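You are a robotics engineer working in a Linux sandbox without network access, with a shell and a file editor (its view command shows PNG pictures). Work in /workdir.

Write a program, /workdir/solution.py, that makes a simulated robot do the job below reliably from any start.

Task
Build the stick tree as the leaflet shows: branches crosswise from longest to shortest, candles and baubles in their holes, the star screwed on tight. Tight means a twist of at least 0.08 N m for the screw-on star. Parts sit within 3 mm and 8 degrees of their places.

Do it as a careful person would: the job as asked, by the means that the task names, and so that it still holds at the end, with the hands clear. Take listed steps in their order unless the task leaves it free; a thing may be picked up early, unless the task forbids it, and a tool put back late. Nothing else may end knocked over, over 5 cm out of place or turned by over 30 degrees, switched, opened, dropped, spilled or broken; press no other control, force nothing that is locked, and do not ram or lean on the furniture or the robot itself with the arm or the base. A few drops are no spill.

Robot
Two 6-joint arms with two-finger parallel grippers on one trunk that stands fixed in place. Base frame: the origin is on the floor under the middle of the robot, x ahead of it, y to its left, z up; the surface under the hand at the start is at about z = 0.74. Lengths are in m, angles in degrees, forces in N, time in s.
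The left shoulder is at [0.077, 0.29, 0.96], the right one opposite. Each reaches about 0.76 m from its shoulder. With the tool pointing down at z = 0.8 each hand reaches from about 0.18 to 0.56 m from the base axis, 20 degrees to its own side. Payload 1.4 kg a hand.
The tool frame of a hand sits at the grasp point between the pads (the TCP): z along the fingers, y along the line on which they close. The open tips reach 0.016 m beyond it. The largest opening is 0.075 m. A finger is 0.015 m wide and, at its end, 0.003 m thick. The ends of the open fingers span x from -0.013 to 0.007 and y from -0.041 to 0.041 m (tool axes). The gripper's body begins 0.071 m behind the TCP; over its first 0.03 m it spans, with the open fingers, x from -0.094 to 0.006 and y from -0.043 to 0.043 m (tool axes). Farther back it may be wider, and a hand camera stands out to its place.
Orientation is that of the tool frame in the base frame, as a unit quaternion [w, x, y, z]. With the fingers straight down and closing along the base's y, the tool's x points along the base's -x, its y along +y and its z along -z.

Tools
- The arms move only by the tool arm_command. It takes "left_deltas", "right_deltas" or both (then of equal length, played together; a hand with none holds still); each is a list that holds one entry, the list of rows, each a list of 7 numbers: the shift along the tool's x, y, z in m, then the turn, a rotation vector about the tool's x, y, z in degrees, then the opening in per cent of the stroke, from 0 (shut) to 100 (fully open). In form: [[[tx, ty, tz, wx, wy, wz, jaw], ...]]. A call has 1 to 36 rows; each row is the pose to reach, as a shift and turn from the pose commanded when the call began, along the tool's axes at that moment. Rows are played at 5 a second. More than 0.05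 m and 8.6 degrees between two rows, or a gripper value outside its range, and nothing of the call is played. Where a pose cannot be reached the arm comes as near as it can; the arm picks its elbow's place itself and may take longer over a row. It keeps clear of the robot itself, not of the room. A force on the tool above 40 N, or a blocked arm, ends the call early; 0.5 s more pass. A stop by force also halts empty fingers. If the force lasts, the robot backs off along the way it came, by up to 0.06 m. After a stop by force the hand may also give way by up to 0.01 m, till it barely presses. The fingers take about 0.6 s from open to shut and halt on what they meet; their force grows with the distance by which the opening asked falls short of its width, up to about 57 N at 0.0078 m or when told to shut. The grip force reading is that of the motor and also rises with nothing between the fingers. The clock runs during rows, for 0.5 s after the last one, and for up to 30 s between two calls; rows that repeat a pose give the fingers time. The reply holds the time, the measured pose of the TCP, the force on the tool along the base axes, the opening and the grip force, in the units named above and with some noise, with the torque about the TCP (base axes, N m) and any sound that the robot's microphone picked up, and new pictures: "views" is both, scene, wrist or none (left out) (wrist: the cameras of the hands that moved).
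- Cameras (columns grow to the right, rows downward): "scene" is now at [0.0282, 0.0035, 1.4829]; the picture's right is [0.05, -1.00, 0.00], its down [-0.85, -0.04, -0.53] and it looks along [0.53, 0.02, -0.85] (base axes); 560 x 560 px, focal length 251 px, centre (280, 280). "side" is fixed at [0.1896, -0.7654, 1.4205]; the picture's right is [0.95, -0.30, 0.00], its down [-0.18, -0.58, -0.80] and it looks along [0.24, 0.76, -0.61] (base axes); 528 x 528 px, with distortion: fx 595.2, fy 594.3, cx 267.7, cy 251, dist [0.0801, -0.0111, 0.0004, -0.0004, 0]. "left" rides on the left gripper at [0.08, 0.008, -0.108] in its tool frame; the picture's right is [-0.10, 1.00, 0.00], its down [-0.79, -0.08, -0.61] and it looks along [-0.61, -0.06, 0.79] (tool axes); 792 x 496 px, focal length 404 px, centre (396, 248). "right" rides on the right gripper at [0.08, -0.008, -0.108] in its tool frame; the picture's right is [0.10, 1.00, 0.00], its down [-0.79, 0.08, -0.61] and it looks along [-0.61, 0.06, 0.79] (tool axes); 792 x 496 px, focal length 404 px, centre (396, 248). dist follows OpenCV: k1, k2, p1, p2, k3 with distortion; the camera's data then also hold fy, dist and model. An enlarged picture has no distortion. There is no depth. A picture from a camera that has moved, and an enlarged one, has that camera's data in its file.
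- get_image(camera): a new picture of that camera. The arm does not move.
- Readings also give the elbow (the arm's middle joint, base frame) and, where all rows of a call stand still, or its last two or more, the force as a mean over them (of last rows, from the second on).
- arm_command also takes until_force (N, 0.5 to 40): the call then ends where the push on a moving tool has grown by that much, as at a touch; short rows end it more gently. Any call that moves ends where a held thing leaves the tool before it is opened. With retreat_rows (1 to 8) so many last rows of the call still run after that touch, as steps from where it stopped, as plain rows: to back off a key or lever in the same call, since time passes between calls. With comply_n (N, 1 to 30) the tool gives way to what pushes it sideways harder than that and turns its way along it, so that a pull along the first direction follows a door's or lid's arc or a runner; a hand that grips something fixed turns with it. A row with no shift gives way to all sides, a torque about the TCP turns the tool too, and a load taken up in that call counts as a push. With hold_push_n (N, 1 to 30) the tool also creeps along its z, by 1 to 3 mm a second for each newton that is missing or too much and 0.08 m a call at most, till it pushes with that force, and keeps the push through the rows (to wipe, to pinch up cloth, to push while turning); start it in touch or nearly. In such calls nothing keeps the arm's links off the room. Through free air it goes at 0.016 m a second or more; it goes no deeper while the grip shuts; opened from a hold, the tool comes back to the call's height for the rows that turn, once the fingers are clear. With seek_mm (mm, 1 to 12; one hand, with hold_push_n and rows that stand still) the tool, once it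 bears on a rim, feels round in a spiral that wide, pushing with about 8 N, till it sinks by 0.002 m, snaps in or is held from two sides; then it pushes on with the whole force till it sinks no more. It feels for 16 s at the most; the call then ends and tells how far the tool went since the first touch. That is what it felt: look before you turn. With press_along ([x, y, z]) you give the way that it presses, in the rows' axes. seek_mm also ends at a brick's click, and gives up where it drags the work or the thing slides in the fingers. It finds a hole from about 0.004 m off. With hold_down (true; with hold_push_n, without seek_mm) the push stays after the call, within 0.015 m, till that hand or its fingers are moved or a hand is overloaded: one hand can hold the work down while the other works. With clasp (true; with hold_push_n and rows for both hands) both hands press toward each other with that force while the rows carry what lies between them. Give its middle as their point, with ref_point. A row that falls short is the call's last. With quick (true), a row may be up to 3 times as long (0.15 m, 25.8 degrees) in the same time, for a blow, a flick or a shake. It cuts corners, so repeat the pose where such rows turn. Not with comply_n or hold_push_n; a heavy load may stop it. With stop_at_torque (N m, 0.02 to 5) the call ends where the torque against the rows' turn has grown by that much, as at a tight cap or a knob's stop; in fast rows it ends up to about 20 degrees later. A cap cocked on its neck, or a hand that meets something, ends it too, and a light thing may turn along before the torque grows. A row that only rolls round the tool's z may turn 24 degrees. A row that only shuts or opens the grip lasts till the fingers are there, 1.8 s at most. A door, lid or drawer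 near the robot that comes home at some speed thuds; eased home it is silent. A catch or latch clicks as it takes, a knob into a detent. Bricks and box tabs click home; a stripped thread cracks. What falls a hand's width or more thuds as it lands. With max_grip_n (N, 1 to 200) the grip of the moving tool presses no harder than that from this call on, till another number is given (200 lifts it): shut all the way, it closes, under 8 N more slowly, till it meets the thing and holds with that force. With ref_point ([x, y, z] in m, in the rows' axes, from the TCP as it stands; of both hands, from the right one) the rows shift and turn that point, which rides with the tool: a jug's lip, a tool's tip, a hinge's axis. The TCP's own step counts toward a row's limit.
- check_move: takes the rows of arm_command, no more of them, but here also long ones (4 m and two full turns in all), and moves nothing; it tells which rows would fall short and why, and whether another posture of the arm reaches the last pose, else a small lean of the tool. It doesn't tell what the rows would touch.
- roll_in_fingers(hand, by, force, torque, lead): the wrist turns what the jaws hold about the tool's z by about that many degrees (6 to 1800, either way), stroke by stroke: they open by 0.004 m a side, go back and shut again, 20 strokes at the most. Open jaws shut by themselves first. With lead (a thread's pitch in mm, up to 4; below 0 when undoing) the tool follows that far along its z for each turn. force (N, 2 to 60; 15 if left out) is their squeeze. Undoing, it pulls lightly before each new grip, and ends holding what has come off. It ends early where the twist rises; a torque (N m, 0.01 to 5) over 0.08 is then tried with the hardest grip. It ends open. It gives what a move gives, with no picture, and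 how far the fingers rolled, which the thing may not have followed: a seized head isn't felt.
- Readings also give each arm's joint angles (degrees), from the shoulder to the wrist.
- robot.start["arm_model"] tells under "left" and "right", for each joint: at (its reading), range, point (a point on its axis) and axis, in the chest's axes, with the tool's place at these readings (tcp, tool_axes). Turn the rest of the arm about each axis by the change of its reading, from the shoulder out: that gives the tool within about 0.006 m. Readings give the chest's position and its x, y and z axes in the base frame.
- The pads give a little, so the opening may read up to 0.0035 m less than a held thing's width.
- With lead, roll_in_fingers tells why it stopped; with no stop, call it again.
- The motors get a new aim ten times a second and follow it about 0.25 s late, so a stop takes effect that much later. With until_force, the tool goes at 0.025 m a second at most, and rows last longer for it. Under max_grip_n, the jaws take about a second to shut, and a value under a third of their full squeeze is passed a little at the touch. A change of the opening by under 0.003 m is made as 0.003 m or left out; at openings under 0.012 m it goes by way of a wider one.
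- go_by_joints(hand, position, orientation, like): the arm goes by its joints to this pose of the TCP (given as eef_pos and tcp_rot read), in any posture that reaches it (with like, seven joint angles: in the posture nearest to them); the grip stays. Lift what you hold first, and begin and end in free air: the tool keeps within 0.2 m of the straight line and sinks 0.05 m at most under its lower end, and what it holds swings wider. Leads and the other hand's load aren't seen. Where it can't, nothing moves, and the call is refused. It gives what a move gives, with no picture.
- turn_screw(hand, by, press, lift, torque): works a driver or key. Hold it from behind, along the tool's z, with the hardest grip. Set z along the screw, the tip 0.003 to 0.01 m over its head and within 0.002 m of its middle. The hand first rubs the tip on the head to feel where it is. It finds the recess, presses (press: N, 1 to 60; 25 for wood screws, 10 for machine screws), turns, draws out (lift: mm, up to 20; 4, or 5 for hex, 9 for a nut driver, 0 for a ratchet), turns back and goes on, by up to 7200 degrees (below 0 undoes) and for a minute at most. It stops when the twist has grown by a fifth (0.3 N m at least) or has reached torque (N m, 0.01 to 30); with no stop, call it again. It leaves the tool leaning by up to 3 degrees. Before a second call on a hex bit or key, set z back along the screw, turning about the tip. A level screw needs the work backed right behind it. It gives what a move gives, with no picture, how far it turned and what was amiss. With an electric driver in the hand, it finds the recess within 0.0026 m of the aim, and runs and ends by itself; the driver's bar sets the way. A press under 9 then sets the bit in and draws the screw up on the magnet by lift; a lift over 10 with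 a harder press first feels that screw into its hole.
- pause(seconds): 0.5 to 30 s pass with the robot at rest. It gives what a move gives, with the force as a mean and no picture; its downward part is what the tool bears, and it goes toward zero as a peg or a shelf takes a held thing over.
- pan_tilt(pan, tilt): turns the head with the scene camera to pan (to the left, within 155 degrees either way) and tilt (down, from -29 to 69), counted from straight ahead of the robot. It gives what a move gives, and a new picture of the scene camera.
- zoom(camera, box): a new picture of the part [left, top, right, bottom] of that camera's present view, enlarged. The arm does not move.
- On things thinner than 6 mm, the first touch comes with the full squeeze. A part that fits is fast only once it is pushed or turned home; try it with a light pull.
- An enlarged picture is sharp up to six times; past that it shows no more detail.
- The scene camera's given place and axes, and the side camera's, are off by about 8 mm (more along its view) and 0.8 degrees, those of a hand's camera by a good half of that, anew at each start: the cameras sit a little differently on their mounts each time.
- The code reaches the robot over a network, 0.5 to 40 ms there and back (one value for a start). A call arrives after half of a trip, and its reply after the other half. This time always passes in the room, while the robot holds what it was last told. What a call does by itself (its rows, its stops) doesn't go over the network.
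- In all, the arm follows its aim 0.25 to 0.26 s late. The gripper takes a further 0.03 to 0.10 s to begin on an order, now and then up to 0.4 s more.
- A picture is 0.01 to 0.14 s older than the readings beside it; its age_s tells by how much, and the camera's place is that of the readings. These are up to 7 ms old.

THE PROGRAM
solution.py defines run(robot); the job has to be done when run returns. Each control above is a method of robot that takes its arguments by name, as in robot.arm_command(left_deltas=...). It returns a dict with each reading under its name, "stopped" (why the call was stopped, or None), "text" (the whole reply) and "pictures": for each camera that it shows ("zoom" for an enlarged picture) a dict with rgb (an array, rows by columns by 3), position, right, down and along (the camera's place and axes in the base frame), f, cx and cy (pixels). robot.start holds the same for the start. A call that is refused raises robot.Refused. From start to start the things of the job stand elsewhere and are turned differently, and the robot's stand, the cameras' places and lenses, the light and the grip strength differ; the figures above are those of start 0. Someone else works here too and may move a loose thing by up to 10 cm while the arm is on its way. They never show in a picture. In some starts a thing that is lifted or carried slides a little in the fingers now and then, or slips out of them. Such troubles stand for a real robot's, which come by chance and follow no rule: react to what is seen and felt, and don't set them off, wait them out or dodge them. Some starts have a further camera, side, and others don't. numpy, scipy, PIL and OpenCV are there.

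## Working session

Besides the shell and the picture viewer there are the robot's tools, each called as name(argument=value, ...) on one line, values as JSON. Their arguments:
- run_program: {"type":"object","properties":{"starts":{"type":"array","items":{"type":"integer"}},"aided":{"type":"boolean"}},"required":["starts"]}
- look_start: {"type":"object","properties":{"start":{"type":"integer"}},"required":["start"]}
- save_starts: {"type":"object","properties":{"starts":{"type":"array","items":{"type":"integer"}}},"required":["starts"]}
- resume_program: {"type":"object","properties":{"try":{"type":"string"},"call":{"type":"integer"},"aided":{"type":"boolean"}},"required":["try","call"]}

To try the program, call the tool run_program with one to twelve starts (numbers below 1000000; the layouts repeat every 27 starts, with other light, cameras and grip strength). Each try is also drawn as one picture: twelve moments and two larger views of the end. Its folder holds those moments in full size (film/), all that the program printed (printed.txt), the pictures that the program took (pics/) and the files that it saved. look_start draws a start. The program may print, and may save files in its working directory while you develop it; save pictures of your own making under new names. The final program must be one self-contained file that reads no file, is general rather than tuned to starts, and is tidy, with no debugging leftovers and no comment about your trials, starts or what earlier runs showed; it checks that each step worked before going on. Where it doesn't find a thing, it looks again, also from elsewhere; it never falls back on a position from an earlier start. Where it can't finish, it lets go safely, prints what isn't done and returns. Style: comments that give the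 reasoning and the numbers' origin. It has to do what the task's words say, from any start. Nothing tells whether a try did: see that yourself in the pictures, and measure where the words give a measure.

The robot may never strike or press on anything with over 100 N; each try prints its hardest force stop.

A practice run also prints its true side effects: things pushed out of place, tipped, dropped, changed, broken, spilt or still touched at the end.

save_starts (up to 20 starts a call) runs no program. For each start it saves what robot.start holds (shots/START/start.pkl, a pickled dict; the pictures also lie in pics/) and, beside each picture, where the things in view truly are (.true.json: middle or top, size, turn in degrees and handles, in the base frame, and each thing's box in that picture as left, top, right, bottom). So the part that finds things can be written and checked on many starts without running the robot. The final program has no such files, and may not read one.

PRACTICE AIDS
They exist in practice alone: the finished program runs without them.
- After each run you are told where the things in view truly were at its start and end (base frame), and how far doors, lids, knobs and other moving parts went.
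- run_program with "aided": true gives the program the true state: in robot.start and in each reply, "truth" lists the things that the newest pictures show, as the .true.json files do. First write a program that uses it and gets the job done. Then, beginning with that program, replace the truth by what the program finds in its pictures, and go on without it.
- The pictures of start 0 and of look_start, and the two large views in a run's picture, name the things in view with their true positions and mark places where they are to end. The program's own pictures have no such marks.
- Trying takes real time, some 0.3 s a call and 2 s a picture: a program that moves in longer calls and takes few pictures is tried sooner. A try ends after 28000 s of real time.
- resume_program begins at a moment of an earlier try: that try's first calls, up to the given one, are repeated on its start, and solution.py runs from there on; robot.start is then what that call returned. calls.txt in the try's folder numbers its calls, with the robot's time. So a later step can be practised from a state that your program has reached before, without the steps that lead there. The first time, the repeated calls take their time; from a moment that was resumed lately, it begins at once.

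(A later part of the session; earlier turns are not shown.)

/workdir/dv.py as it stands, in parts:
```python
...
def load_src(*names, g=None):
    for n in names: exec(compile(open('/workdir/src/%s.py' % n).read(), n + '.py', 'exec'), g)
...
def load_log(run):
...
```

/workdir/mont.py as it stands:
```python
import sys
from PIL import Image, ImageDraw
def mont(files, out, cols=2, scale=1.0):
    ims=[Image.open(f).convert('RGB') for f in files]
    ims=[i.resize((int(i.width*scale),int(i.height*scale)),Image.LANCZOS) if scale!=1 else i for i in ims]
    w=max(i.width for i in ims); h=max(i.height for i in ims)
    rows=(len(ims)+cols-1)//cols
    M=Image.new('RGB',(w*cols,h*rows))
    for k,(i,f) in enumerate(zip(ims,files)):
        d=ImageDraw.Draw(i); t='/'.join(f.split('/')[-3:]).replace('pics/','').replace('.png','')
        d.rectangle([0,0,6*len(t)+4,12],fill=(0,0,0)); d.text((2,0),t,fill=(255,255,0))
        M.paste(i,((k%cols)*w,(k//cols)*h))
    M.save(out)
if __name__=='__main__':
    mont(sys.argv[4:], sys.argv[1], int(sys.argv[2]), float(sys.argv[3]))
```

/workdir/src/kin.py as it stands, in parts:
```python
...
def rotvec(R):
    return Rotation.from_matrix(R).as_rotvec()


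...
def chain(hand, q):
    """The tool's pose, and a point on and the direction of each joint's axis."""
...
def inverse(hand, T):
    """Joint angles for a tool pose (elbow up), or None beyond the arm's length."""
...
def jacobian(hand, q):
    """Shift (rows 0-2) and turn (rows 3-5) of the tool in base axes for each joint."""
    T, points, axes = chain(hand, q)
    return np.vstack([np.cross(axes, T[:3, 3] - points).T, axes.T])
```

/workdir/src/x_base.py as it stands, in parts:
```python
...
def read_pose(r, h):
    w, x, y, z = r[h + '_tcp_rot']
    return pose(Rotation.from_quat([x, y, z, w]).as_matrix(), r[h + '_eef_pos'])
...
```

```bash
cd /workdir && cat dims.py t6.py t8.py lay.py && ls start0/pics runs runs/005* && cat src/x1.py
```

```text
from dv import *
load_src('head','kin','shapes','fit','x_base',g=globals())
from scipy.spatial import cKDTree
def fitdims(make, P, free, views, T, others=(), iters=3, search=0.004, move=(), camfree=False, width=3):
    """make(P)->Shape; P dict in mm. move: which pose dofs are free"""
    T=T.copy()
    for it in range(iters):
        th=Thing(make(P),T); obs=[]
        for v in views:
            w=width if it==0 else 2
            reach=int(2.5*w)+2+(int(search*v.f/np.linalg.norm(th.p-v.camera.p)) if it==0 else 0)
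            t=Trace(v,th,list(others),reach,5)
            if t.n<4: continue
            t.pick(w,t.best_shift(3)[0] if it==0 and search else (0,0)); k=t.trust>0.2
            obs.append((v,(t.uv+t.normal*(t.found-(t.uv*t.normal).sum(1))[:,None])[k],t.normal[k],t.trust[k]))
        cams=list({id(o[0].camera):o[0].camera for o in obs if camfree and o[0].camera.doubt}.values()); C0=[c.T.copy() for c in cams]
        T0=T.copy()
        def unpack(x):
            Q=dict(P); Q.update(zip(free,x)); d=np.zeros(6); d[list(move)]=x[len(free):len(free)+len(move)]
            for i,c in enumerate(cams):
                e=x[len(free)+len(move)+6*i:][:6]; c.T=pose(rot(e[3:]/200)@C0[i][:3,:3],C0[i][:3,3]+e[:3]/1000)
            return Q,pose(rot(d[3:]/100)@T0[:3,:3],T0[:3,3]+d[:3]/1000)
        def res(x):
            Q,TT=unpack(x); s=make(Q); out=[]
            for v,uv,n,w in obs:
                t=np.vstack([s.outline_points(apply(inv(TT),v.camera.p),sp/v.f) for sp in (1.5,)])
                p=apply(TT,t[:,:3]); m=v.project(p)[0]; tg=v.project(p+1e-4*t[:,3:6]@TT[:3,:3].T)[0]-m; tg/=np.linalg.norm(tg,axis=1,keepdims=True)
                a=np.arctan2(tg[:,1],tg[:,0])*2; b=np.arctan2(n[:,0],-n[:,1])*2
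                i=cKDTree(np.column_stack([m,8*np.cos(a),8*np.sin(a)])).query(np.column_stack([uv,8*np.cos(b),8*np.sin(b)]))[1]
                nn=tg[i][:,::-1]*(1,-1); nn*=np.sign((nn*n).sum(1))[:,None]
                out.append(((uv-m[i])*nn).sum(1)*np.sqrt(w))
            return np.concatenate(out+[0.05*(x[:len(free)]-[P[k] for k in free]),0.05*x[len(free):]])
        x=np.array([P[k] for k in free]+[0]*(len(move)+6*len(cams)),float)
        for k in range(5):
            r=res(x); J=np.column_stack([(res(x+0.05*e)-res(x-0.05*e))/0.1 for e in np.eye(len(x))]); J=np.clip(J,-60,60)
            w=1/(1+(r/max(0.6,1.5*np.median(abs(r))))**2); x=x-np.linalg.solve(J.T@(J*w[:,None]),J.T@(w*r))
        r=res(x); P,T=unpack(x)
    print({k:round(float(P[k]),2) for k in free},T[:3,3],np.degrees(rotvec(T[:3,:3])).round(2),'med',np.median(abs(r)).round(2),len(r))
    return P,T
m=1e-3
def foot(P):
    s=Shape().prism(oblong(P['w']*m),0,P['h']*m,'red',radius=P['r']*m,low_weight=0.3)
    return s.prism(oblong(P['sw']*m),P['h']*m,P['sh']*m,'brown',low='seam',radius=P['sr']*m).hole(oblong(P['hole']*m),P['sh']*m,'brown')
def block(P): return Shape().prism(oblong(P['x']*m,P['y']*m),0,P['h']*m,'brown',low_weight=0.3)
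def rack(P):
    s=block(P)
    for y in (0.0275,0.0825): s.hole(circle(P['d']*m,(0,y*P['s']+P['o']*m)),P['h']*m,'brown')
    return s
def rod(P):
    s=Shape().prism(oblong(P['w']*m),0,P['l1']*m,'wood').prism(oblong(P['w']*m),P['l1']*m,P['l2']*m,'wood',taper=P['w2']/P['w'],low=None)
    return s.prism(circle(P['d']*m),P['l2']*m,P['l3']*m,'brass',smooth=True,low=None,high=None).prism(circle(P['d']*m),P['l3']*m,P['l4']*m,'brass',taper=0.7,smooth=True,low=None)
def candle(P):
    return Shape().prism(circle(P['d']*m),0,P['h']*m,'white',smooth=True).prism(circle(P['f0']*m),P['h']*m,P['h1']*m,'flame',taper=P['f1']/P['f0'],smooth=True,low=None,high=None).prism(circle(P['f1']*m),P['h1']*m,P['h2']*m,'flame',taper=0.15,smooth=True,low=None,high=None)
def bauble(P): return Shape().ball([0,0,P['c']*m],P['r']*m,'red').prism(circle(P['d']*m),0,0.014,'wood',smooth=True,high=None)
def branch(P):
    L=P['L']*m; s=Shape().prism(oblong(L,P['w']*m),-0.01,0.01,'green',low_weight=0.3,radius=P['r']*m).hole(oblong(P['hole']*m),0.01,'green')
    for k in (-1,1): s.hole(circle(P['d']*m,(k*(L/2-P['e']*m),0)),0.01,'green')
    return s
SF=pose(rot([np.pi/2,0,0]))
def star(P):
    a=np.radians(90+36*np.arange(10)); o=np.column_stack([np.cos(a),np.sin(a)])*np.where(np.arange(10)%2,P['ri'],P['ro'])[:,None]*m
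    s=Shape().prism(o,-P['t']*m/2,P['t']*m/2,'yellow',convex=False,frame=SF)
    for i in range(0,10,2): s.lump(apply(SF,[(*o[j%10],z*P['t']*m/2) for j in (i-1,i,i+1,i+5) for z in (-1,1)]))
    return s.prism(circle(P['d']*m),-P['l']*m,-0.014,'brass',smooth=True,high=None)
if __name__=='__main__':
    C=calls('005'); T,BT=pickle.load(open('tmp/s0.pkl','rb')); cam=Thing(None,T)
    V={k:View(C[k][3]['pictures']['zoom'],cam) for k in range(24,33)}
    PF=dict(w=110,h=18,r=2,sw=36,sh=55,sr=0.3,hole=13)
    PF,TF=fitdims(foot,PF,['w','h','sw','sh','hole'],[V[27],V[30],V[29]],pose(None,[0.449,0,0.749]),move=(0,1))
    PH,TH=fitdims(block,dict(x=30,y=36,h=35),['x','y','h'],[V[30]],pose(None,[0.574,0.075,0.749]),move=(0,1))
    PR,TR=fitdims(rack,dict(x=24,y=205,h=19,d=6.5,s=1,o=0),['x','y','h','d','o'],[V[24],V[31]],pose(None,[0.572,0.2475,0.749]),move=(0,1))
    PR2,TR2=fitdims(rack,dict(x=24,y=205,h=19,d=6.5,s=-1,o=0),['x','y','h','d','o'],[V[25],V[32]],pose(None,[0.572,-0.2475,0.749]),move=(0,1))
    for b,L,vs in ((0,250,[24]),(1,225,[25]),(4,150,[26]),(5,125,[27])):
        fitdims(branch,dict(L=L,w=28,r=0.4,hole=13,d=6.5,e=11),['L','w','hole','d','e'],[V[k] for k in vs],BT[b],move=(0,1,5))
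    Bs=[Thing(branch(dict(L=250-25*i,w=28,r=0.4,hole=13,d=0.01,e=11)),T) for i,T in enumerate(BT)]
    known=Bs+[Thing(foot(PF),TF),Thing(rack(PR),TR),Thing(rack(PR2),TR2),Thing(block(PH),TH)]
    ims=[]; HC={}
    for k in (3,7,14,17,20):
        pic=C[k][3]['pictures']['left']; c=Thing(None,told_pose(pic),(0.01,4)); T0=c.T.copy(); v=View(pic,c)
        tr=fit([(v,t) for t in known],search=0.02,rounds=(4,4,3,2,1.2)); HC[k]=c.T
        print(k,c.p-T0[:3,3],np.degrees(rotvec(c.T[:3,:3]@T0[:3,:3].T)),[round(t.agreement(),2) for t in tr if t.n]); ims.append(draw(v,tr))
    sheet(ims,cols=2,scale=0.8); pickle.dump((HC,PF,TF),open('tmp/s1.pkl','wb'))
exec(open('dims.py').read().split("if __name__")[0])
def fingers(P,g=0.0375):
    s=Shape()
    for k in (-1,1):
        A=[np.array([P['ax%d'%i]*m,k*(g+P['ay%d'%i]*m),P['az%d'%i]*m]) for i in range(3)]
        B=[np.array([P['bx%d'%i]*m,k*(g+P['by%d'%i]*m),P['bz%d'%i]*m]) for i in range(3)]
        for i in range(2):
            s.edge(A[i],A[i+1],(1,0,0),unit((-1,k,0)),'black'); s.edge(B[i],B[i+1],(0,-k,0),unit((-1,0,1)),'black')
        t=np.array([P['ax0']*m,k*(g+0.0003),P['az0']*m])
        s.edge(t,B[0],(0,-k,0),(0,0,1),'black',weight=0.5); s.edge(t,A[0],(1,0,0),(0,0,1),'black')
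    return s
P=dict(ax0=5,ay0=2.7,az0=16,ax1=6,ay1=6,az1=-6,ax2=8,ay2=18,az2=-37,bx0=-8,by0=0,bz0=16,bx1=-21,by1=0,bz1=0,bx2=-48,by2=1,bz2=-29)
views=[];told=[]
for s in range(0,30):
    d=pickle.load(open(f'shots/{s}/start.pkl','rb'))
    for h in HANDS:
        if (s+(h=='left'))%2: continue
        pic=d['pictures'][h]; T=inv(read_pose(d,h))@told_pose(pic); c=Thing(None,T,(0.003,0.3)); views.append(View(pic,c)); told.append(T)
for it in range(3):
    th=Thing(fingers(P),np.eye(4)); trs=[]
    for v,T in zip(views,told):
        v.camera.T=T.copy(); tr=fit([(v,th)],search=0.008,rounds=(4,3,2,1.2),spacing=4); trs+=tr
    off=np.array([v.camera.p-T[:3,3] for v,T in zip(views,told)]); print('mean',off.mean(0)*1000,'sd',off.std(0)*1000,np.round([t.agreement() for t in trs],2))
    good=[v for v,t in zip(views,trs) if t.agreement()>(0.3,0.6,0.7)[it]]
    for v in good: v.camera.T=shifted(v.camera.T,-off.mean(0)*(0.0 if it==0 else 1))
    if it<2: P,_=fitdims(fingers,P,['ay0','az0','ay1','az1','ay2','bx0','bx1','bx2','by1','by2','ax0','ax1','ax2','bz0'],good[:16],np.eye(4),search=0,width=4,iters=2)
sheet([draw(v,trs)[170:470,80:720] for v in views[:4]],cols=2)
exec(open('dims.py').read().split("if __name__")[0])
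C=calls('005'); T,BT=pickle.load(open('tmp/s0.pkl','rb')); cam=Thing(None,T)
v=View(C[23][3]['pictures']['scene'],cam)
def box(im,v,lo,hi,col,sc):
    c=np.array(list(itertools.product(*zip(lo,hi))))
    for i,j in itertools.combinations(range(8),2):
        if (c[i]!=c[j]).sum()==1:
            uv,d=v.project(np.linspace(c[i],c[j],30)); uv=uv[d>0.05]
            if len(uv)>1: cv2.polylines(im,[np.clip((uv+0.5)*sc,-5000,5000).astype(np.int32)],False,col,1)
ims=[]
d=pickle.load(open('shots/1/start.pkl','rb')); p=d['pictures']['side']; v2=View(p,Thing(None,told_pose(p)))
for vv in (v,v2):
    im=cv2.resize((255*(vv.rgb/255.)**0.7).astype(np.uint8),None,fx=1.3,fy=1.3)
    box(im,vv,(-0.12,-0.42,0.86),(0.15,0.42,0.895),(255,0,0),1.3)
    box(im,vv,(0.234,-0.9,0.74),(0.90,0.65,0.74001),(0,255,0),1.3)
    box(im,vv,(0.722,-0.016,0.74),(0.88,0.41,1.0),(0,0,255),1.3)
    ims.append(im)
sheet(ims)
import json,glob,sys
for s in range(31):
    T={}
    for c in ('scene','left','right','side'):
        try: d=json.load(open(f'shots/{s}/pics/000_{c}.true.json'))
        except: continue
        for t in d['things']:
            T[(t['name'],tuple(t['centre']))]=t
    print('start',s, 'side' if glob.glob(f'shots/{s}/pics/000_side.png') else '')
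    names=sorted(set(k[0] for k in T))
    for n in names:
        print('   ',n[:14],' '.join('%s(%.3f,%.3f,%.3f|%d%s)'%(('L%d'%(t['size'][0]*1000) if 'branch' in n else ''),*t['centre'],t['yaw'],(' T%d'%t['tilt'] if t['tilt'] else '')) for k,t in T.items() if k[0]==n))
runs:
003_start0
004_start0
005_start0

runs/005_start0:
calls.txt
film
film.png
log.pkl
pics
printed.txt
solution.py

start0/pics:
000_left.json
000_left.png
000_right.json
000_right.png
000_scene.json
000_scene.png
000_side.json
000_side.png
def run(robot):
    x = X(robot)
    foot = np.array([0.449, 0.0, 0.749])
    x.line('right', pose(tool_axes(0, 0), [0.26, -0.42, 1.0]))
    h = 'left'
    T0 = pose(tool_axes(-20, 10), [0.41, 0.03, 0.87])
    x.line(h, T0); x.show(h, 'line')
    x.play(h, [T0] * 5); x.show(h, 'hold')
    x.play(h, [T0] * 5); x.show(h, 'hold')
    r = x.joints(h, shifted(T0, [0, 0, 0.05])); x.show(h, 'joints'); print(r['text'])
    r = x.joints(h, T0); x.show(h, 'joints')
    x.play(h, [T0] * 5); x.show(h, 'hold')
    q0 = inverse(h, T0)
    for j in range(6):
        for d in (2, 0, -2, 0):
            q = q0.copy(); q[j] += np.radians(d * (1 if j < 3 else 2))
            x.line(h, forward(h, q), hold=1, views='wrist' if d == 0 else 'none'); x.show(h, 'J%d %d' % (j + 1, d))
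    for ax in range(3):
        for k in list(range(1, 7)) + list(range(5, -7, -1)) + list(range(-5, 1)):
            d = np.zeros(3); d[ax] = 0.001 * k
            x.play(h, [shifted(T0, d)]); x.show(h, 'ax%d %d' % (ax, k))
    print(x.r.check_move(left_deltas=[[[0, 0, 0, 0, 0, 0, 100], [-0.5, 0, 0, 0, 0, 0, 100]]])['text'])
```

View /workdir/start0/pics/000_scene.png

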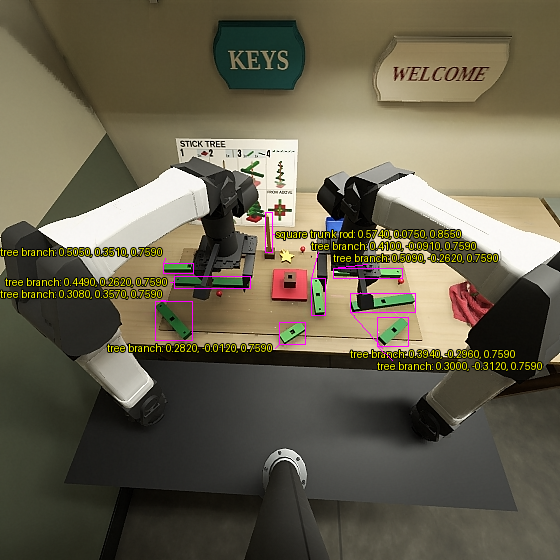

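View /workdir/start0/pics/000_side.png

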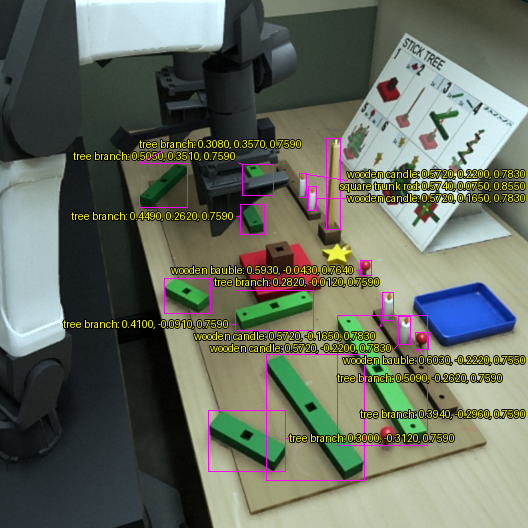

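```bash
cd /workdir && ls tmp pics runs/003*/pics | head -80; cat runs/003*/calls.txt | head -30; cat shots/0/pics/000_scene.true.json | head -60
```

```text
pics:

runs/003_start0/pics:
000_left.json
000_left.png
000_right.json
000_right.png
000_scene.json
000_scene.png
000_side.json
000_side.png
001_left.json
001_left.png
001_right.json
001_right.png
001_scene.json
001_scene.png
002_zoom.json
002_zoom.png
003_zoom.json
003_zoom.png
004_zoom.json
004_zoom.png
005_zoom.json
005_zoom.png
006_zoom.json
006_zoom.png
007_zoom.json
007_zoom.png
008_zoom.json
008_zoom.png
009_zoom.json
009_zoom.png
010_zoom.json
010_zoom.png
011_zoom.json
011_zoom.png

tmp:
a.png
b.png
c.png
s0.pkl
s1.pkl
1 2.2 s arm_command
2 2.2 s zoom
3 2.2 s zoom
4 2.2 s zoom
5 2.2 s zoom
6 2.2 s zoom
7 2.3 s zoom
8 2.3 s zoom
9 2.3 s zoom
10 2.3 s zoom
11 2.3 s zoom
{"time_s": 0.0, "things": [{"name": "square trunk rod", "centre": [0.574, 0.075, 0.855], "size": [0.012, 0.012, 0.212], "yaw": -90.0, "tilt": 0, "foot_top_z": [0.749, 0.961], "box": [265, 212, 272, 252]}, {"name": "tree branch", "centre": [0.449, 0.262, 0.759], "size": [0.25, 0.028, 0.02], "yaw": -90.0, "tilt": 0, "foot_top_z": [0.749, 0.769], "box": [174, 276, 250, 288]}, {"name": "tree branch", "centre": [0.509, -0.262, 0.759], "size": [0.225, 0.028, 0.02], "yaw": -90.0, "tilt": 0, "foot_top_z": [0.749, 0.769], "box": [333, 268, 402, 278]}, {"name": "tree branch", "centre": [0.394, -0.296, 0.759], "size": [0.2, 0.028, 0.02], "yaw": 101.0, "tilt": 0, "foot_top_z": [0.749, 0.769], "box": [350, 293, 415, 312]}, {"name": "tree branch", "centre": [0.505, 0.351, 0.759], "size": [0.175, 0.028, 0.02], "yaw": -88.0, "tilt": 0, "foot_top_z": [0.749, 0.769], "box": [163, 263, 193, 273]}, {"name": "tree branch", "centre": [0.308, 0.357, 0.759], "size":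 [0.15, 0.028, 0.02], "yaw": -131.0, "tilt": 0, "foot_top_z": [0.749, 0.769], "box": [155, 301, 192, 340]}, {"name": "tree branch", "centre": [0.41, -0.091, 0.759], "size": [0.125, 0.028, 0.02], "yaw": 5.0, "tilt": 0, "foot_top_z": [0.749, 0.769], "box": [311, 278, 325, 315]}, {"name": "tree branch", "centre": [0.3, -0.312, 0.759], "size": [0.1, 0.028, 0.02], "yaw": -50.0, "tilt": 0, "foot_top_z": [0.749, 0.769], "box": [377, 317, 408, 346]}, {"name": "tree branch", "centre": [0.282, -0.012, 0.759], "size": [0.075, 0.028, 0.02], "yaw": -54.0, "tilt": 0, "foot_top_z": [0.749, 0.769], "box": [279, 322, 305, 344]}, {"name": "wooden candle", "centre": [0.572, 0.165, 0.783], "size": [0.013, 0.013, 0.064], "yaw": -90.0, "tilt": 0, "foot_top_z": [0.751, 0.815]}, {"name": "wooden candle", "centre": [0.572, -0.165, 0.783], "size": [0.013, 0.013, 0.064], "yaw": -90.0, "tilt": 0, "foot_top_z": [0.751, 0.815]}, {"name": "wooden candle", "centre": [0.572, 0.22, 0.783], "size": [0.013, 0.013, 0.064], "yaw": -90.0, "tilt": 0, "foot_top_z": [0.751, 0.815]}, {"name": "wooden candle", "centre": [0.572, -0.22, 0.783], "size": [0.013, 0.013, 0.064], "yaw": -90.0, "tilt": 0, "foot_top_z": [0.751, 0.815]}, {"name": "wooden bauble", "centre": [0.593, -0.043, 0.764], "size": [0.019, 0.019, 0.031], "yaw": -40.0, "tilt": 0, "foot_top_z": [0.749, 0.78]}, {"name": "wooden bauble", "centre": [0.603, -0.222, 0.755], "size": [0.019, 0.019, 0.031], "yaw": 79.0, "tilt": 0, "foot_top_z": [0.74, 0.771]}, {"name": "wooden bauble", "centre": [0.4, 0.227, 0.764], "size": [0.019, 0.019, 0.031], "yaw": 155.0, "tilt": 0, "foot_top_z": [0.749, 0.78]}]}
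```

```bash
cd /workdir && python3 mont.py tmp/a.png 2 0.9 runs/003*/pics/002_zoom.png runs/003*/pics/003_zoom.png runs/003*/pics/004_zoom.png runs/003*/pics/005_zoom.png
```

```text
(no output)
```

View /workdir/tmp/a.png

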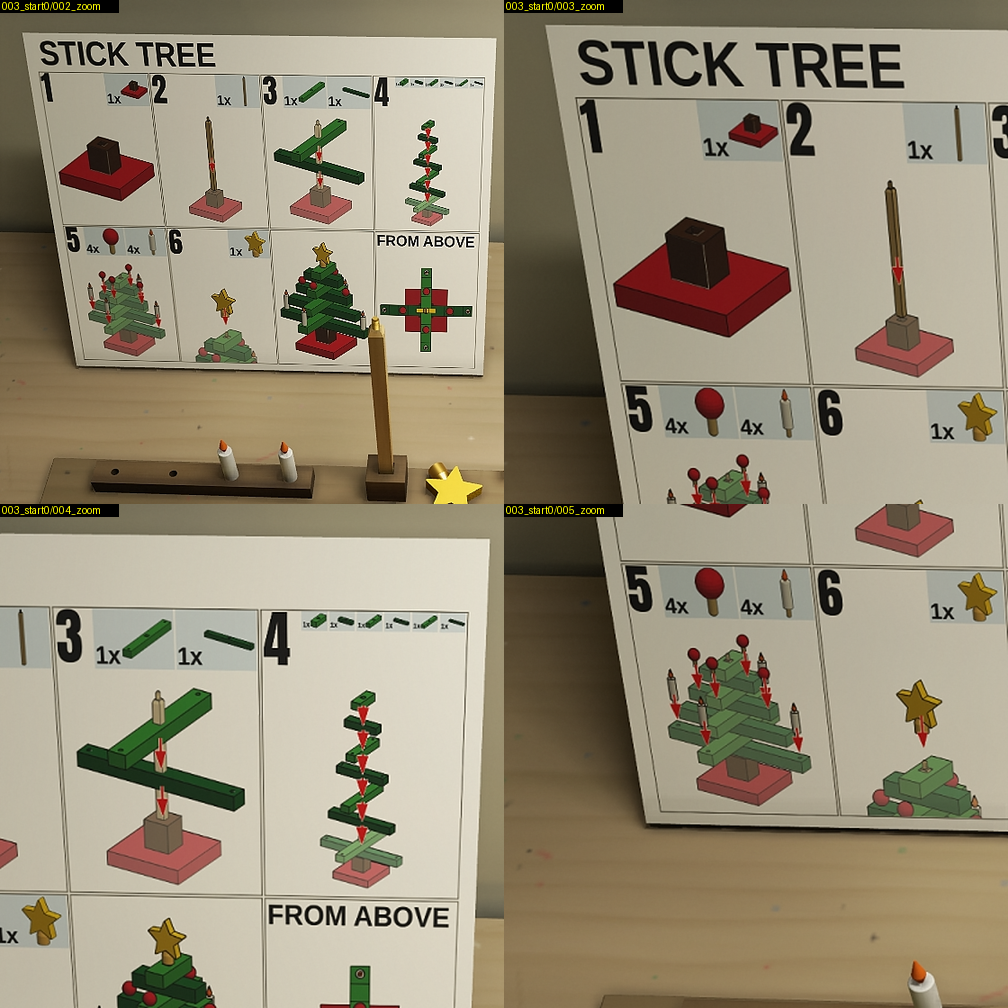

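```bash
cd /workdir && cat > t9.py <<'E'
from dv import *
load_src('head','kin','x_base',g=globals())
L=load_log('004'); h='left'; last=None
q00=None
for i,e in enumerate(L):
    if e[1]=='note':
        if e[2]['hand']!=h: continue
        qc=np.degrees(inverse(h,e[2]['T'])); qr=np.degrees(inverse(h,read_pose(last[3],h)))
        if q00 is None: q00=qc
        print(e[0],'%5.1f'%last[3]['time_s'],' '.join('%6.2f'%v for v in qc-q00),'|',' '.join('%6.2f'%v for v in qr-q00),'|',last[3][h+'_ft_force'])
    else: last=e
print(q00); print(last[3].keys())
E
python3 t9.py | head -110
```

```text
2   4.8   0.00   0.00   0.00   0.00   0.00   0.00 |  -0.01  -0.82  -0.77   1.26  -0.61   1.39 | [-4.6, 2.7, -2.3]
3   6.3   0.00   0.00   0.00   0.00  -0.00   0.00 |   0.03  -0.75  -0.31   1.07  -0.48   0.86 | [-4.4, 3.5, -1.3]
4   7.8   0.00   0.00   0.00   0.00  -0.00   0.00 |   0.03  -0.75  -0.31   1.07  -0.48   0.86 | [-3.6, 3.7, -1.4]
5   8.6   0.00  -1.07   9.61  10.67  -0.00   0.00 |   0.11  -1.12   8.13   7.81  -0.47   0.69 | [-1.5, 1.9, -1.6]
6   9.4   0.00   0.00   0.00   0.00  -0.00   0.00 |   0.06  -0.86   0.66   2.40  -0.50   0.72 | [-0.7, -1.1, 0.9]
7  10.9   0.00   0.00   0.00   0.00  -0.00   0.00 |   0.01  -0.82   0.62   0.57  -0.37   0.70 | [1.1, -1.7, 1.5]
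8  11.9   2.00   0.00  -0.00  -0.00  -0.00   0.00 |   1.95  -0.82   0.51   0.56  -0.51   0.51 | [-1.4, 0.9, 0.7]
9  12.9  -0.00   0.00  -0.00  -0.00  -0.00   0.00 |   0.12  -0.79   0.69   0.71  -0.45   0.48 | [-1.2, 1.1, 0.4]
10  13.8  -2.00   0.00  -0.00  -0.00   0.00  -0.00 |  -1.75  -0.82   0.66   0.59  -0.59   0.49 | [0.0, 1.0, 1.3]
11  14.7  -0.00   0.00  -0.00  -0.00  -0.00   0.00 |  -0.13  -0.83   0.57   0.58  -0.54   0.38 | [-1.1, 0.3, 1.2]
12  15.7   0.00   2.00  -0.00  -0.00  -0.00   0.00 |  -0.21   0.75   0.42   0.44  -0.44   0.51 | [-1.0, -0.1, 0.0]
13  16.6  -0.00   0.00  -0.00  -0.00  -0.00   0.00 |  -0.15   0.75   0.41   0.43  -0.45   0.45 | [0.0, 0.5, -0.4]
14  17.6   0.00  -2.00   0.00  -0.00  -0.00  -0.00 |  -0.16  -0.46   0.63   0.68  -0.49   0.42 | [2.3, -3.0, -0.3]
15  18.5  -0.00   0.00  -0.00  -0.00  -0.00   0.00 |  -0.16  -0.46   0.42   0.47  -0.49   0.42 | [0.4, -0.5, 0.3]
16  19.4   0.00   0.00   2.00  -0.00  -0.00  -0.00 |  -0.17  -0.42   1.71   0.58  -0.41   0.48 | [-4.1, 3.5, -0.6]
17  20.3  -0.00   0.00  -0.00  -0.00  -0.00   0.00 |  -0.18  -0.40   1.35   0.47  -0.42   0.52 | [1.2, -0.5, 1.6]
18  21.3  -0.00  -0.00  -2.00  -0.00   0.00   0.00 |  -0.19  -0.44  -0.97   0.24  -0.45   0.49 | [0.5, -1.2, 1.6]
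19  22.2  -0.00   0.00  -0.00  -0.00  -0.00   0.00 |  -0.14  -0.41  -0.82   0.37  -0.45   0.44 | [-3.4, 1.2, -0.8]
20  23.2  -0.00  -0.00  -0.00   4.00  -0.00   0.00 |  -0.15  -0.42  -0.78   3.40  -0.44   0.43 | [-2.0, 0.7, -1.1]
21  24.1  -0.00   0.00  -0.00  -0.00  -0.00   0.00 |  -0.14  -0.56  -1.09   0.74  -0.46   0.45 | [-3.1, 2.0, -1.0]
22  25.0  -0.00  -0.00  -0.00  -4.00  -0.00  -0.00 |  -0.17  -0.42  -0.82  -3.07  -0.35   0.46 | [-3.2, 2.4, 0.1]
23  26.1  -0.00   0.00  -0.00  -0.00  -0.00   0.00 |  -0.12  -0.51  -0.97  -1.39  -0.48   0.48 | [-0.8, 0.2, -0.2]
24  27.1  -0.00   0.00  -0.00  -0.00   4.00   0.00 |  -0.12  -0.45  -0.81  -0.69   2.95   0.42 | [-1.6, 0.8, -0.7]
25  28.1  -0.00   0.00  -0.00  -0.00  -0.00   0.00 |  -0.15  -0.46  -0.91  -0.70   0.84   0.40 | [-1.1, 0.4, -0.5]
26  29.2  -0.00   0.00  -0.00  -0.00  -4.00   0.00 |  -0.17  -0.45  -0.87  -0.61  -3.06   0.42 | [-2.5, 0.6, -0.5]
27  30.1  -0.00   0.00  -0.00  -0.00  -0.00   0.00 |  -0.14  -0.45  -0.87  -0.48  -0.80   0.45 | [-2.9, 2.8, -1.0]
28  31.0  -0.00   0.00  -0.00  -0.00  -0.00   4.00 |  -0.15  -0.44  -0.66  -0.28  -0.69   3.00 | [-3.4, 3.6, -1.0]
29  31.9  -0.00   0.00  -0.00  -0.00  -0.00   0.00 |  -0.17  -0.48  -0.59  -0.31  -0.55   0.90 | [-1.8, 1.5, -0.9]
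30  32.9  -0.00   0.00  -0.00  -0.00  -0.00  -4.00 |  -0.10  -0.41  -0.48  -0.24  -0.69  -3.01 | [-1.4, 1.4, -0.6]
31  33.8  -0.00   0.00  -0.00  -0.00  -0.00   0.00 |  -0.12  -0.50  -0.67  -0.35  -0.60  -0.76 | [-3.3, 2.1, -0.8]
32  34.5   0.08   0.20   0.34   0.14  -0.01  -0.07 |  -0.13  -0.48  -0.64  -0.34  -0.58  -0.53 | [-3.4, 2.2, -0.9]
33  35.3   0.15   0.40   0.68   0.28  -0.03  -0.15 |  -0.11  -0.50  -0.71  -0.38  -0.58  -0.55 | [-3.1, 2.2, -0.9]
34  36.0   0.23   0.60   1.03   0.41  -0.04  -0.22 |  -0.08  -0.37  -0.16  -0.22  -0.57  -0.47 | [-4.7, 2.6, -1.5]
35  36.7   0.30   0.81   1.38   0.56  -0.05  -0.30 |   0.05  -0.56   0.08  -0.31  -0.60  -0.61 | [-4.5, 3.0, -0.6]
36  37.4   0.38   1.01   1.72   0.70  -0.06  -0.37 |   0.03  -0.47   0.26  -0.07  -0.54  -0.60 | [-5.6, 3.1, -0.6]
37  38.1   0.45   1.21   2.08   0.84  -0.07  -0.44 |   0.06  -0.19   0.52  -0.09  -0.55  -0.62 | [-5.3, 3.2, -0.8]
38  38.8   0.38   1.01   1.72   0.70  -0.06  -0.37 |   0.06  -0.19   0.52  -0.09  -0.55  -0.62 | [-5.1, 3.8, -0.2]
39  39.5   0.30   0.81   1.38   0.56  -0.05  -0.30 |   0.05  -0.18   0.57  -0.05  -0.55  -0.61 | [-3.2, 2.4, -0.9]
40  40.2   0.23   0.60   1.03   0.41  -0.04  -0.22 |   0.04  -0.18   0.57  -0.04  -0.54  -0.60 | [-1.9, 2.1, 0.3]
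41  41.0   0.15   0.40   0.68   0.28  -0.03  -0.15 |  -0.01  -0.18   0.58  -0.03  -0.53  -0.55 | [-2.2, 0.6, 0.2]
42  41.7   0.08   0.20   0.34   0.14  -0.01  -0.07 |  -0.08  -0.18   0.68   0.07  -0.52  -0.48 | [0.0, 1.0, 0.2]
43  42.4   0.00   0.00   0.00   0.00  -0.00   0.00 |  -0.12  -0.16   0.74   0.11  -0.51  -0.44 | [0.9, -0.4, 1.7]
44  43.1  -0.08  -0.20  -0.34  -0.14   0.01   0.07 |  -0.13  -0.18   0.70   0.09  -0.51  -0.44 | [1.5, -0.5, 1.7]
45  43.8  -0.15  -0.40  -0.67  -0.27   0.03   0.15 |  -0.15  -0.07   0.60   0.14  -0.51  -0.41 | [2.1, -1.2, 0.9]
46  44.5  -0.23  -0.59  -1.01  -0.40   0.04   0.23 |  -0.08  -0.17  -0.10   0.10  -0.67  -0.34 | [3.3, -2.3, -0.3]
47  45.2  -0.31  -0.79  -1.34  -0.54   0.05   0.30 |  -0.17  -0.21  -0.35   0.11  -0.51  -0.35 | [3.4, -1.5, 0.4]
48  45.9  -0.38  -0.98  -1.67  -0.67   0.06   0.38 |  -0.22  -0.25  -1.09   0.02  -0.56  -0.28 | [3.5, -2.3, -0.5]
49  46.6  -0.46  -1.18  -2.00  -0.80   0.08   0.45 |  -0.23  -0.21  -1.24  -0.07  -0.61  -0.27 | [3.6, -2.8, 0.1]
50  47.3  -0.38  -0.98  -1.67  -0.67   0.06   0.38 |  -0.25  -0.17  -1.29  -0.00  -0.54  -0.13 | [2.7, -1.5, 0.7]
51  48.1  -0.31  -0.79  -1.34  -0.54   0.05   0.30 |  -0.21  -0.19  -1.35  -0.04  -0.55  -0.17 | [1.6, -1.1, -0.5]
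52  48.8  -0.23  -0.59  -1.01  -0.40   0.04   0.23 |  -0.16  -0.16  -1.39  -0.11  -0.56  -0.22 | [1.0, -0.7, -0.8]
53  49.5  -0.15  -0.40  -0.67  -0.27   0.03   0.15 |  -0.13  -0.17  -1.43  -0.14  -0.55  -0.15 | [-0.9, 1.9, -1.3]
54  50.2  -0.08  -0.20  -0.34  -0.14   0.01   0.07 |  -0.16  -0.16  -1.40  -0.13  -0.56  -0.22 | [-2.3, 2.0, -1.0]
55  50.9   0.00   0.00   0.00   0.00  -0.00   0.00 |  -0.06  -0.20  -1.05  -0.10  -0.50  -0.11 | [-3.1, 1.8, -0.1]
56  51.6   0.10  -0.15  -0.26  -0.11  -0.02  -0.10 |  -0.03  -0.26  -1.03  -0.18  -0.56  -0.14 | [-2.2, 0.4, -0.1]
57  52.3   0.20  -0.30  -0.52  -0.22  -0.03  -0.20 |   0.03  -0.28  -1.07  -0.19  -0.57  -0.20 | [-0.8, 0.8, -0.2]
58  53.0   0.30  -0.46  -0.78  -0.34  -0.05  -0.30 |   0.07  -0.28  -1.08  -0.20  -0.57  -0.24 | [-1.6, 1.2, -1.4]
59  53.7   0.40  -0.61  -1.03  -0.45  -0.07  -0.40 |   0.07  -0.29  -1.06  -0.18  -0.57  -0.24 | [0.2, -0.2, -0.6]
60  54.5   0.50  -0.76  -1.28  -0.55  -0.08  -0.50 |   0.21  -0.29  -1.11  -0.23  -0.58  -0.26 | [1.8, -1.4, -0.9]
61  55.2   0.61  -0.90  -1.54  -0.66  -0.10  -0.60 |   0.29  -0.22  -0.95  -0.13  -0.59  -0.21 | [2.1, -1.3, 0.1]
62  55.9   0.50  -0.76  -1.28  -0.55  -0.08  -0.50 |   0.30  -0.23  -0.97  -0.14  -0.59  -0.22 | [0.4, -0.1, 0.7]
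63  56.6   0.40  -0.61  -1.03  -0.45  -0.07  -0.40 |   0.29  -0.23  -0.99  -0.16  -0.59  -0.21 | [-0.4, 0.4, 0.3]
64  57.3   0.30  -0.46  -0.78  -0.34  -0.05  -0.30 |   0.23  -0.21  -0.96  -0.15  -0.58  -0.15 | [-1.8, 0.9, -0.9]
65  58.0   0.20  -0.30  -0.52  -0.22  -0.03  -0.20 |   0.14  -0.25  -1.04  -0.20  -0.57  -0.20 | [-0.8, 0.8, 0.0]
66  58.7   0.10  -0.15  -0.26  -0.11  -0.02  -0.10 |   0.06  -0.16  -0.87  -0.11  -0.57  -0.23 | [-2.4, 1.7, -1.0]
67  59.4   0.00   0.00   0.00   0.00  -0.00   0.00 |   0.05  -0.08  -0.75   0.02  -0.62  -0.21 | [-3.1, 2.9, -1.5]
68  60.1  -0.10   0.15   0.26   0.11   0.02   0.10 |  -0.03  -0.25  -0.81  -0.22  -0.56  -0.14 | [-3.0, 2.4, -1.0]
69  60.9  -0.20   0.31   0.53   0.23   0.03   0.20 |  -0.04  -0.24  -0.79  -0.21  -0.55  -0.13 | [-2.5, 2.4, -0.9]
70  61.6  -0.30   0.46   0.79   0.34   0.05   0.30 |  -0.11  -0.22  -0.60  -0.23  -0.44  -0.08 | [-4.3, 4.1, -0.8]
71  62.3  -0.40   0.62   1.06   0.46   0.07   0.39 |  -0.11  -0.22  -0.60  -0.23  -0.44  -0.08 | [-3.3, 2.5, -1.3]
72  63.0  -0.50   0.78   1.33   0.58   0.08   0.49 |  -0.13  -0.19  -0.31  -0.18  -0.59  -0.06 | [-3.4, 3.6, -0.8]
73  63.7  -0.60   0.93   1.60   0.70   0.10   0.59 |  -0.22  -0.19  -0.32  -0.18  -0.57   0.04 | [-3.5, 3.9, -1.8]
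74  64.4  -0.50   0.78   1.33   0.58   0.08   0.49 |  -0.21  -0.21  -0.05  -0.25  -0.52   0.02 | [-4.3, 2.3, -0.8]
75  65.1  -0.40   0.62   1.06   0.46   0.07   0.39 |  -0.21  -0.22  -0.03  -0.23  -0.52   0.02 | [-2.5, 2.5, -0.5]
76  65.8  -0.30   0.46   0.79   0.34   0.05   0.30 |  -0.21  -0.21  -0.05  -0.25  -0.52   0.02 | [-3.4, 2.5, -0.9]
77  66.5  -0.20   0.31   0.53   0.23   0.03   0.20 |  -0.14  -0.22  -0.04  -0.24  -0.52   0.06 | [-2.8, 1.6, -0.4]
78  67.2  -0.10   0.15   0.26   0.11   0.02   0.10 |  -0.06  -0.25  -0.12  -0.28  -0.54  -0.02 | [-0.8, 0.9, -0.2]
79  68.0   0.00   0.00   0.00   0.00  -0.00   0.00 |  -0.06  -0.26  -0.10  -0.26  -0.54  -0.02 | [0.1, -1.0, 0.2]
80  68.7   0.00  -0.04   0.16   0.20  -0.00   0.00 |  -0.10  -0.25  -0.07  -0.24  -0.53   0.02 | [1.3, -0.9, 0.7]
81  69.4   0.00  -0.09   0.31   0.40  -0.00   0.00 |  -0.08  -0.26  -0.09  -0.25  -0.53  -0.00 | [-0.2, 0.8, -0.6]
82  70.1   0.00  -0.13   0.47   0.60  -0.00   0.00 |  -0.07  -0.28  -0.12  -0.26  -0.54  -0.01 | [-1.2, 0.3, -0.3]
83  70.8   0.00  -0.17   0.63   0.80  -0.00   0.00 |  -0.04  -0.15   0.13   0.11  -0.54  -0.04 | [-1.4, 1.6, -0.6]
84  71.5   0.00  -0.21   0.80   1.00  -0.00   0.00 |  -0.05  -0.20   0.04   0.33  -0.54  -0.02 | [-2.4, 1.8, -0.9]
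85  72.2   0.00  -0.25   0.96   1.21  -0.00   0.00 |  -0.02  -0.30  -0.10   0.44  -0.50  -0.05 | [-1.9, 1.4, -0.4]
86  72.9   0.00  -0.21   0.80   1.00  -0.00   0.00 |  -0.01  -0.24  -0.01   0.57  -0.55  -0.05 | [-2.0, 1.9, -1.1]
87  73.7   0.00  -0.17   0.63   0.80  -0.00   0.00 |   0.00  -0.26  -0.04   0.56  -0.55  -0.06 | [-1.4, 1.3, -0.5]
88  74.4   0.00  -0.13   0.47   0.60  -0.00   0.00 |   0.02  -0.24  -0.03   0.55  -0.54   0.03 | [-1.8, 1.9, -1.2]
89  75.1   0.00  -0.09   0.31   0.40  -0.00   0.00 |   0.00  -0.32  -0.20   0.37  -0.49   0.04 | [-0.9, 1.2, -0.7]
90  75.8   0.00  -0.04   0.16   0.20  -0.00   0.00 |  -0.04  -0.33  -0.19   0.39  -0.49  -0.03 | [0.1, -0.3, 0.8]
91  76.5   0.00   0.00   0.00   0.00  -0.00   0.00 |  -0.07  -0.32  -0.17   0.40  -0.49  -0.00 | [0.3, 0.1, 1.3]
92  77.2   0.00   0.04  -0.16  -0.20  -0.00   0.00 |  -0.08  -0.32  -0.19   0.38  -0.49   0.01 | [1.3, 0.1, 0.6]
93  77.9   0.00   0.09  -0.31  -0.40  -0.00   0.00 |  -0.05  -0.14   0.11   0.23  -0.49  -0.02 | [1.7, -0.4, 0.7]
94  78.6   0.00   0.13  -0.46  -0.60  -0.00   0.00 |   0.02  -0.23  -0.09  -0.14  -0.49   0.01 | [-0.4, -1.3, 0.9]
95  79.3   0.00   0.18  -0.61  -0.80  -0.00   0.00 |   0.04  -0.29  -0.14  -0.37  -0.49  -0.01 | [1.5, -0.6, 0.8]
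96  80.0   0.00   0.23  -0.76  -0.99  -0.00   0.00 |   0.03  -0.17   0.00  -0.41  -0.59   0.00 | [1.4, -1.6, 1.2]
97  80.8   0.00   0.28  -0.91  -1.19  -0.00   0.00 |   0.04  -0.21  -0.17  -0.63  -0.54  -0.02 | [1.2, -0.9, 1.2]
98  81.5   0.00   0.23  -0.76  -0.99  -0.00   0.00 |   0.03  -0.28  -0.34  -0.75  -0.54  -0.00 | [1.0, -0.5, 1.0]
99  82.2   0.00   0.18  -0.61  -0.80  -0.00   0.00 |   0.01  -0.29  -0.34  -0.73  -0.54   0.01 | [1.6, -1.7, 0.7]
100  82.9   0.00   0.13  -0.46  -0.60  -0.00   0.00 |   0.00  -0.27  -0.31  -0.72  -0.54   0.02 | [0.3, -1.1, 0.7]
101  83.6   0.00   0.09  -0.31  -0.40  -0.00   0.00 |  -0.05  -0.29  -0.30  -0.68  -0.53   0.08 | [1.8, -1.2, 1.6]
102  84.3   0.00   0.04  -0.16  -0.20  -0.00   0.00 |   0.02  -0.31  -0.33  -0.70  -0.54   0.00 | [1.6, -1.4, 0.7]
103  85.0   0.00   0.00   0.00   0.00  -0.00   0.00 |   0.04  -0.22  -0.18  -0.54  -0.59  -0.00 | [-0.5, 0.6, 0.1]
[-37.0968  41.5293  17.8956 -33.2001   2.9262  16.8519]
dict_keys(['stopped', 'text', 'left hand would fall short', 'pictures'])
```

```bash
cd /workdir && cat > t9.py <<'E'
from dv import *
load_src('head','kin','x_base',g=globals())
L=load_log('004'); h='left'; last=None
print(L[3][3]['text']); print({k:v for k,v in L[3][3].items() if k not in('text','pictures')})
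def rq(r,h):
    T=read_pose(r,h); q=inverse(h,T)
    for i in range(3):
        F,P,A=chain(h,q); J=jacobian(h,q); JE=np.cross(A,P[2]-P).T; JE[:,2:]=0
        e=np.concatenate([(T[:3,3]-F[:3,3])/5e-5,rotvec(T[:3,:3]@F[:3,:3].T)/6e-4,(r[h+'_elbow']-P[2])/5e-5])
        q=q+np.linalg.lstsq(np.vstack([J[:3]/5e-5,J[3:]/6e-4,JE/5e-5]),e,rcond=None)[0]
    return q,e
q00=None; A=[];B=[]
for i,e in enumerate(L):
    if e[1]=='note':
        if e[2]['hand']!=h: continue
        qc=np.degrees(inverse(h,e[2]['T'])); q,res=rq(last[3],h); qr=np.degrees(q)
        if q00 is None: q00=qc
        tau=jacobian(h,q).T@np.concatenate([last[3][h+'_ft_force'],last[3][h+'_wrist_torque']])
        if e[0]>7: A.append(np.radians(qc-qr)); B.append(tau)
        if 30<e[0]<60: print(e[0],' '.join('%6.2f'%v for v in qc-q00),'|',' '.join('%6.2f'%v for v in qr-q00),'|',np.round(res[6:],1))
    else: last=e
A=np.array(A);B=np.array(B)
for j in range(6): print(j,np.polyfit(A[:,j],B[:,j],1),np.corrcoef(A[:,j],B[:,j])[0,1])
E
python3 t9.py | head -110
```

```text
time_s: 4.8
left_eef_pos: [0.4022, 0.0323, 0.8729]
left_tcp_rot: [0.074, 0.162, 0.984, -0.016]
left_ft_force: [-4.6, 2.7, -2.3]
left_wrist_torque: [0.01, 0.06, 0.02]
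left_gripper_width: 0.0749
left_finger_force: 0.1
left_joint angles: [37.1, 40.6, 0.0, 73.0, 58.0, 92.3, 18.2]
left_elbow: [0.2128, 0.1841, 1.1601]
right_eef_pos: [0.2586, -0.4183, 1.0005]
right_tcp_rot: [-0.002, 0.002, 1.0, -0.003]
right_ft_force: [-2.4, 2.2, -2.9]
right_wrist_torque: [-0.03, -0.01, -0.04]
right_gripper_width: 0.0749
right_finger_force: 0.1
right_joint angles: [-25.8, -0.4, 0.0, 100.3, 80.1, 90.4, -25.6]
right_elbow: [0.0761, -0.3081, 1.2239]
left joints allow a turn about the tool's z of: [140.0, -100.0]
chest position: [-0.0, -0.0001, 0.96]
chest axes: [[1.0, 0.0, 0.0], [0.0, 1.0, 0.0], [0.0, 0.0, 1.0]]
head pan, tilt: [2.7, 58.2]
{'stopped': None, 'time_s': 4.8, 'left_eef_pos': [0.4022, 0.0323, 0.8729], 'left_tcp_rot': [0.074, 0.162, 0.984, -0.016], 'left_ft_force': [-4.6, 2.7, -2.3], 'left_wrist_torque': [0.01, 0.06, 0.02], 'left_gripper_width': 0.0749, 'left_finger_force': 0.1, 'left_joint angles': [37.1, 40.6, 0.0, 73.0, 58.0, 92.3, 18.2], 'left_elbow': [0.2128, 0.1841, 1.1601], 'right_eef_pos': [0.2586, -0.4183, 1.0005], 'right_tcp_rot': [-0.002, 0.002, 1.0, -0.003], 'right_ft_force': [-2.4, 2.2, -2.9], 'right_wrist_torque': [-0.03, -0.01, -0.04], 'right_gripper_width': 0.0749, 'right_finger_force': 0.1, 'right_joint angles': [-25.8, -0.4, 0.0, 100.3, 80.1, 90.4, -25.6], 'right_elbow': [0.0761, -0.3081, 1.2239], "left joints allow a turn about the tool's z of": [140.0, -100.0], 'chest position': [-0.0, -0.0001, 0.96], 'chest axes': [[1.0, 0.0, 0.0], [0.0, 1.0, 0.0], [0.0, 0.0, 1.0]], 'head pan, tilt': [2.7, 58.2]}
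31  -0.00   0.00  -0.00  -0.00  -0.00   0.00 |  -0.12  -0.50  -0.67  -0.35  -0.59  -0.76 | [-0.7  0.5 -1. ]
32   0.08   0.20   0.34   0.14  -0.01  -0.07 |  -0.13  -0.50  -0.67  -0.36  -0.58  -0.53 | [-0.7  0.7 -0.9]
33   0.15   0.40   0.68   0.28  -0.03  -0.15 |  -0.11  -0.50  -0.70  -0.37  -0.56  -0.55 | [-1.   0.1 -1. ]
34   0.23   0.60   1.03   0.41  -0.04  -0.22 |  -0.10  -0.49  -0.36  -0.39  -0.53  -0.46 | [-2.1 -0.3 -0.5]
35   0.30   0.81   1.38   0.56  -0.05  -0.30 |  -0.03  -0.50   0.17  -0.23  -0.41  -0.57 | [-4.1 -4.4 -1.2]
36   0.38   1.01   1.72   0.70  -0.06  -0.37 |  -0.04  -0.50   0.21  -0.11  -0.37  -0.56 | [-4.1 -3.7 -0.9]
37   0.45   1.21   2.08   0.84  -0.07  -0.44 |   0.05  -0.20   0.50  -0.10  -0.51  -0.62 | [-4.2  1.8 -4.9]
38   0.38   1.01   1.72   0.70  -0.06  -0.37 |   0.05  -0.20   0.50  -0.10  -0.51  -0.62 | [-4.2  1.8 -4.9]
39   0.30   0.81   1.38   0.56  -0.05  -0.30 |   0.04  -0.20   0.53  -0.09  -0.52  -0.61 | [-4.   2.1 -4.8]
40   0.23   0.60   1.03   0.41  -0.04  -0.22 |   0.03  -0.20   0.55  -0.06  -0.54  -0.59 | [-3.6  2.6 -4.9]
41   0.15   0.40   0.68   0.28  -0.03  -0.15 |   0.01  -0.20   0.55  -0.06  -0.58  -0.56 | [-2.7  3.9 -4.9]
42   0.08   0.20   0.34   0.14  -0.01  -0.07 |  -0.03  -0.20   0.64   0.03  -0.65  -0.50 | [-1.2  5.9 -4.9]
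43   0.00   0.00   0.00   0.00  -0.00   0.00 |  -0.17  -0.08   0.88   0.23  -0.39  -0.42 | [ 0.1 -5.   2.7]
44  -0.08  -0.20  -0.34  -0.14   0.01   0.07 |  -0.18  -0.08   0.87   0.25  -0.40  -0.41 | [ 0.4 -4.8  2.6]
45  -0.15  -0.40  -0.67  -0.27   0.03   0.15 |  -0.19  -0.07   0.61   0.15  -0.42  -0.39 | [ 0.4 -4.   3. ]
46  -0.23  -0.59  -1.01  -0.40   0.04   0.23 |  -0.16  -0.08   0.06   0.25  -0.50  -0.30 | [-0.6 -6.1  2.6]
47  -0.31  -0.79  -1.34  -0.54   0.05   0.30 |  -0.20  -0.08  -0.13   0.31  -0.44  -0.34 | [ 1.3 -3.8  2.4]
48  -0.38  -0.98  -1.67  -0.67   0.06   0.38 |  -0.27  -0.23  -1.06   0.05  -0.45  -0.26 | [-5.3 -0.2 -4.8]
49  -0.46  -1.18  -2.00  -0.80   0.08   0.45 |  -0.28  -0.23  -1.27  -0.09  -0.51  -0.24 | [-5.3  0.1 -4.6]
50  -0.38  -0.98  -1.67  -0.67   0.06   0.38 |  -0.29  -0.23  -1.38  -0.08  -0.47  -0.12 | [-5.   0.8 -4.5]
51  -0.31  -0.79  -1.34  -0.54   0.05   0.30 |  -0.20  -0.10  -1.19   0.10  -0.58  -0.18 | [ 2.3 -0.5  1.4]
52  -0.23  -0.59  -1.01  -0.40   0.04   0.23 |  -0.17  -0.09  -1.28  -0.01  -0.53  -0.22 | [ 1.1 -1.8  1.5]
53  -0.15  -0.40  -0.67  -0.27   0.03   0.15 |  -0.16  -0.10  -1.30  -0.03  -0.49  -0.13 | [ 0.4 -2.8  1.5]
54  -0.08  -0.20  -0.34  -0.14   0.01   0.07 |  -0.17  -0.09  -1.30  -0.04  -0.53  -0.22 | [ 1.1 -1.8  1.5]
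55   0.00   0.00   0.00   0.00  -0.00   0.00 |  -0.03  -0.19  -1.04  -0.09  -0.58  -0.12 | [-1.5  4.2 -4.4]
56   0.10  -0.15  -0.26  -0.11  -0.02  -0.10 |  -0.01  -0.20  -0.93  -0.09  -0.60  -0.15 | [-2.1  3.1 -4.6]
57   0.20  -0.30  -0.52  -0.22  -0.03  -0.20 |   0.02  -0.20  -0.93  -0.07  -0.54  -0.19 | [-3.1  1.5 -4.7]
58   0.30  -0.46  -0.78  -0.34  -0.05  -0.30 |   0.04  -0.20  -0.93  -0.07  -0.50  -0.23 | [-4.1  0.2 -4.8]
59   0.40  -0.61  -1.03  -0.45  -0.07  -0.40 |   0.04  -0.20  -0.91  -0.04  -0.50  -0.23 | [-4.   0.2 -4.8]
0 [-23.564   -0.0005] -0.310330140032197
1 [18.8528  0.097 ] 0.3420209418457068
2 [-60.003   -0.1332] -0.8861089919817711
3 [41.2327  0.2953] 0.6040240971796359
4 [ 3.0838 -0.0603] 0.14750788953187063
5 [-4.6032 -0.021 ] -0.5549686198285193
```

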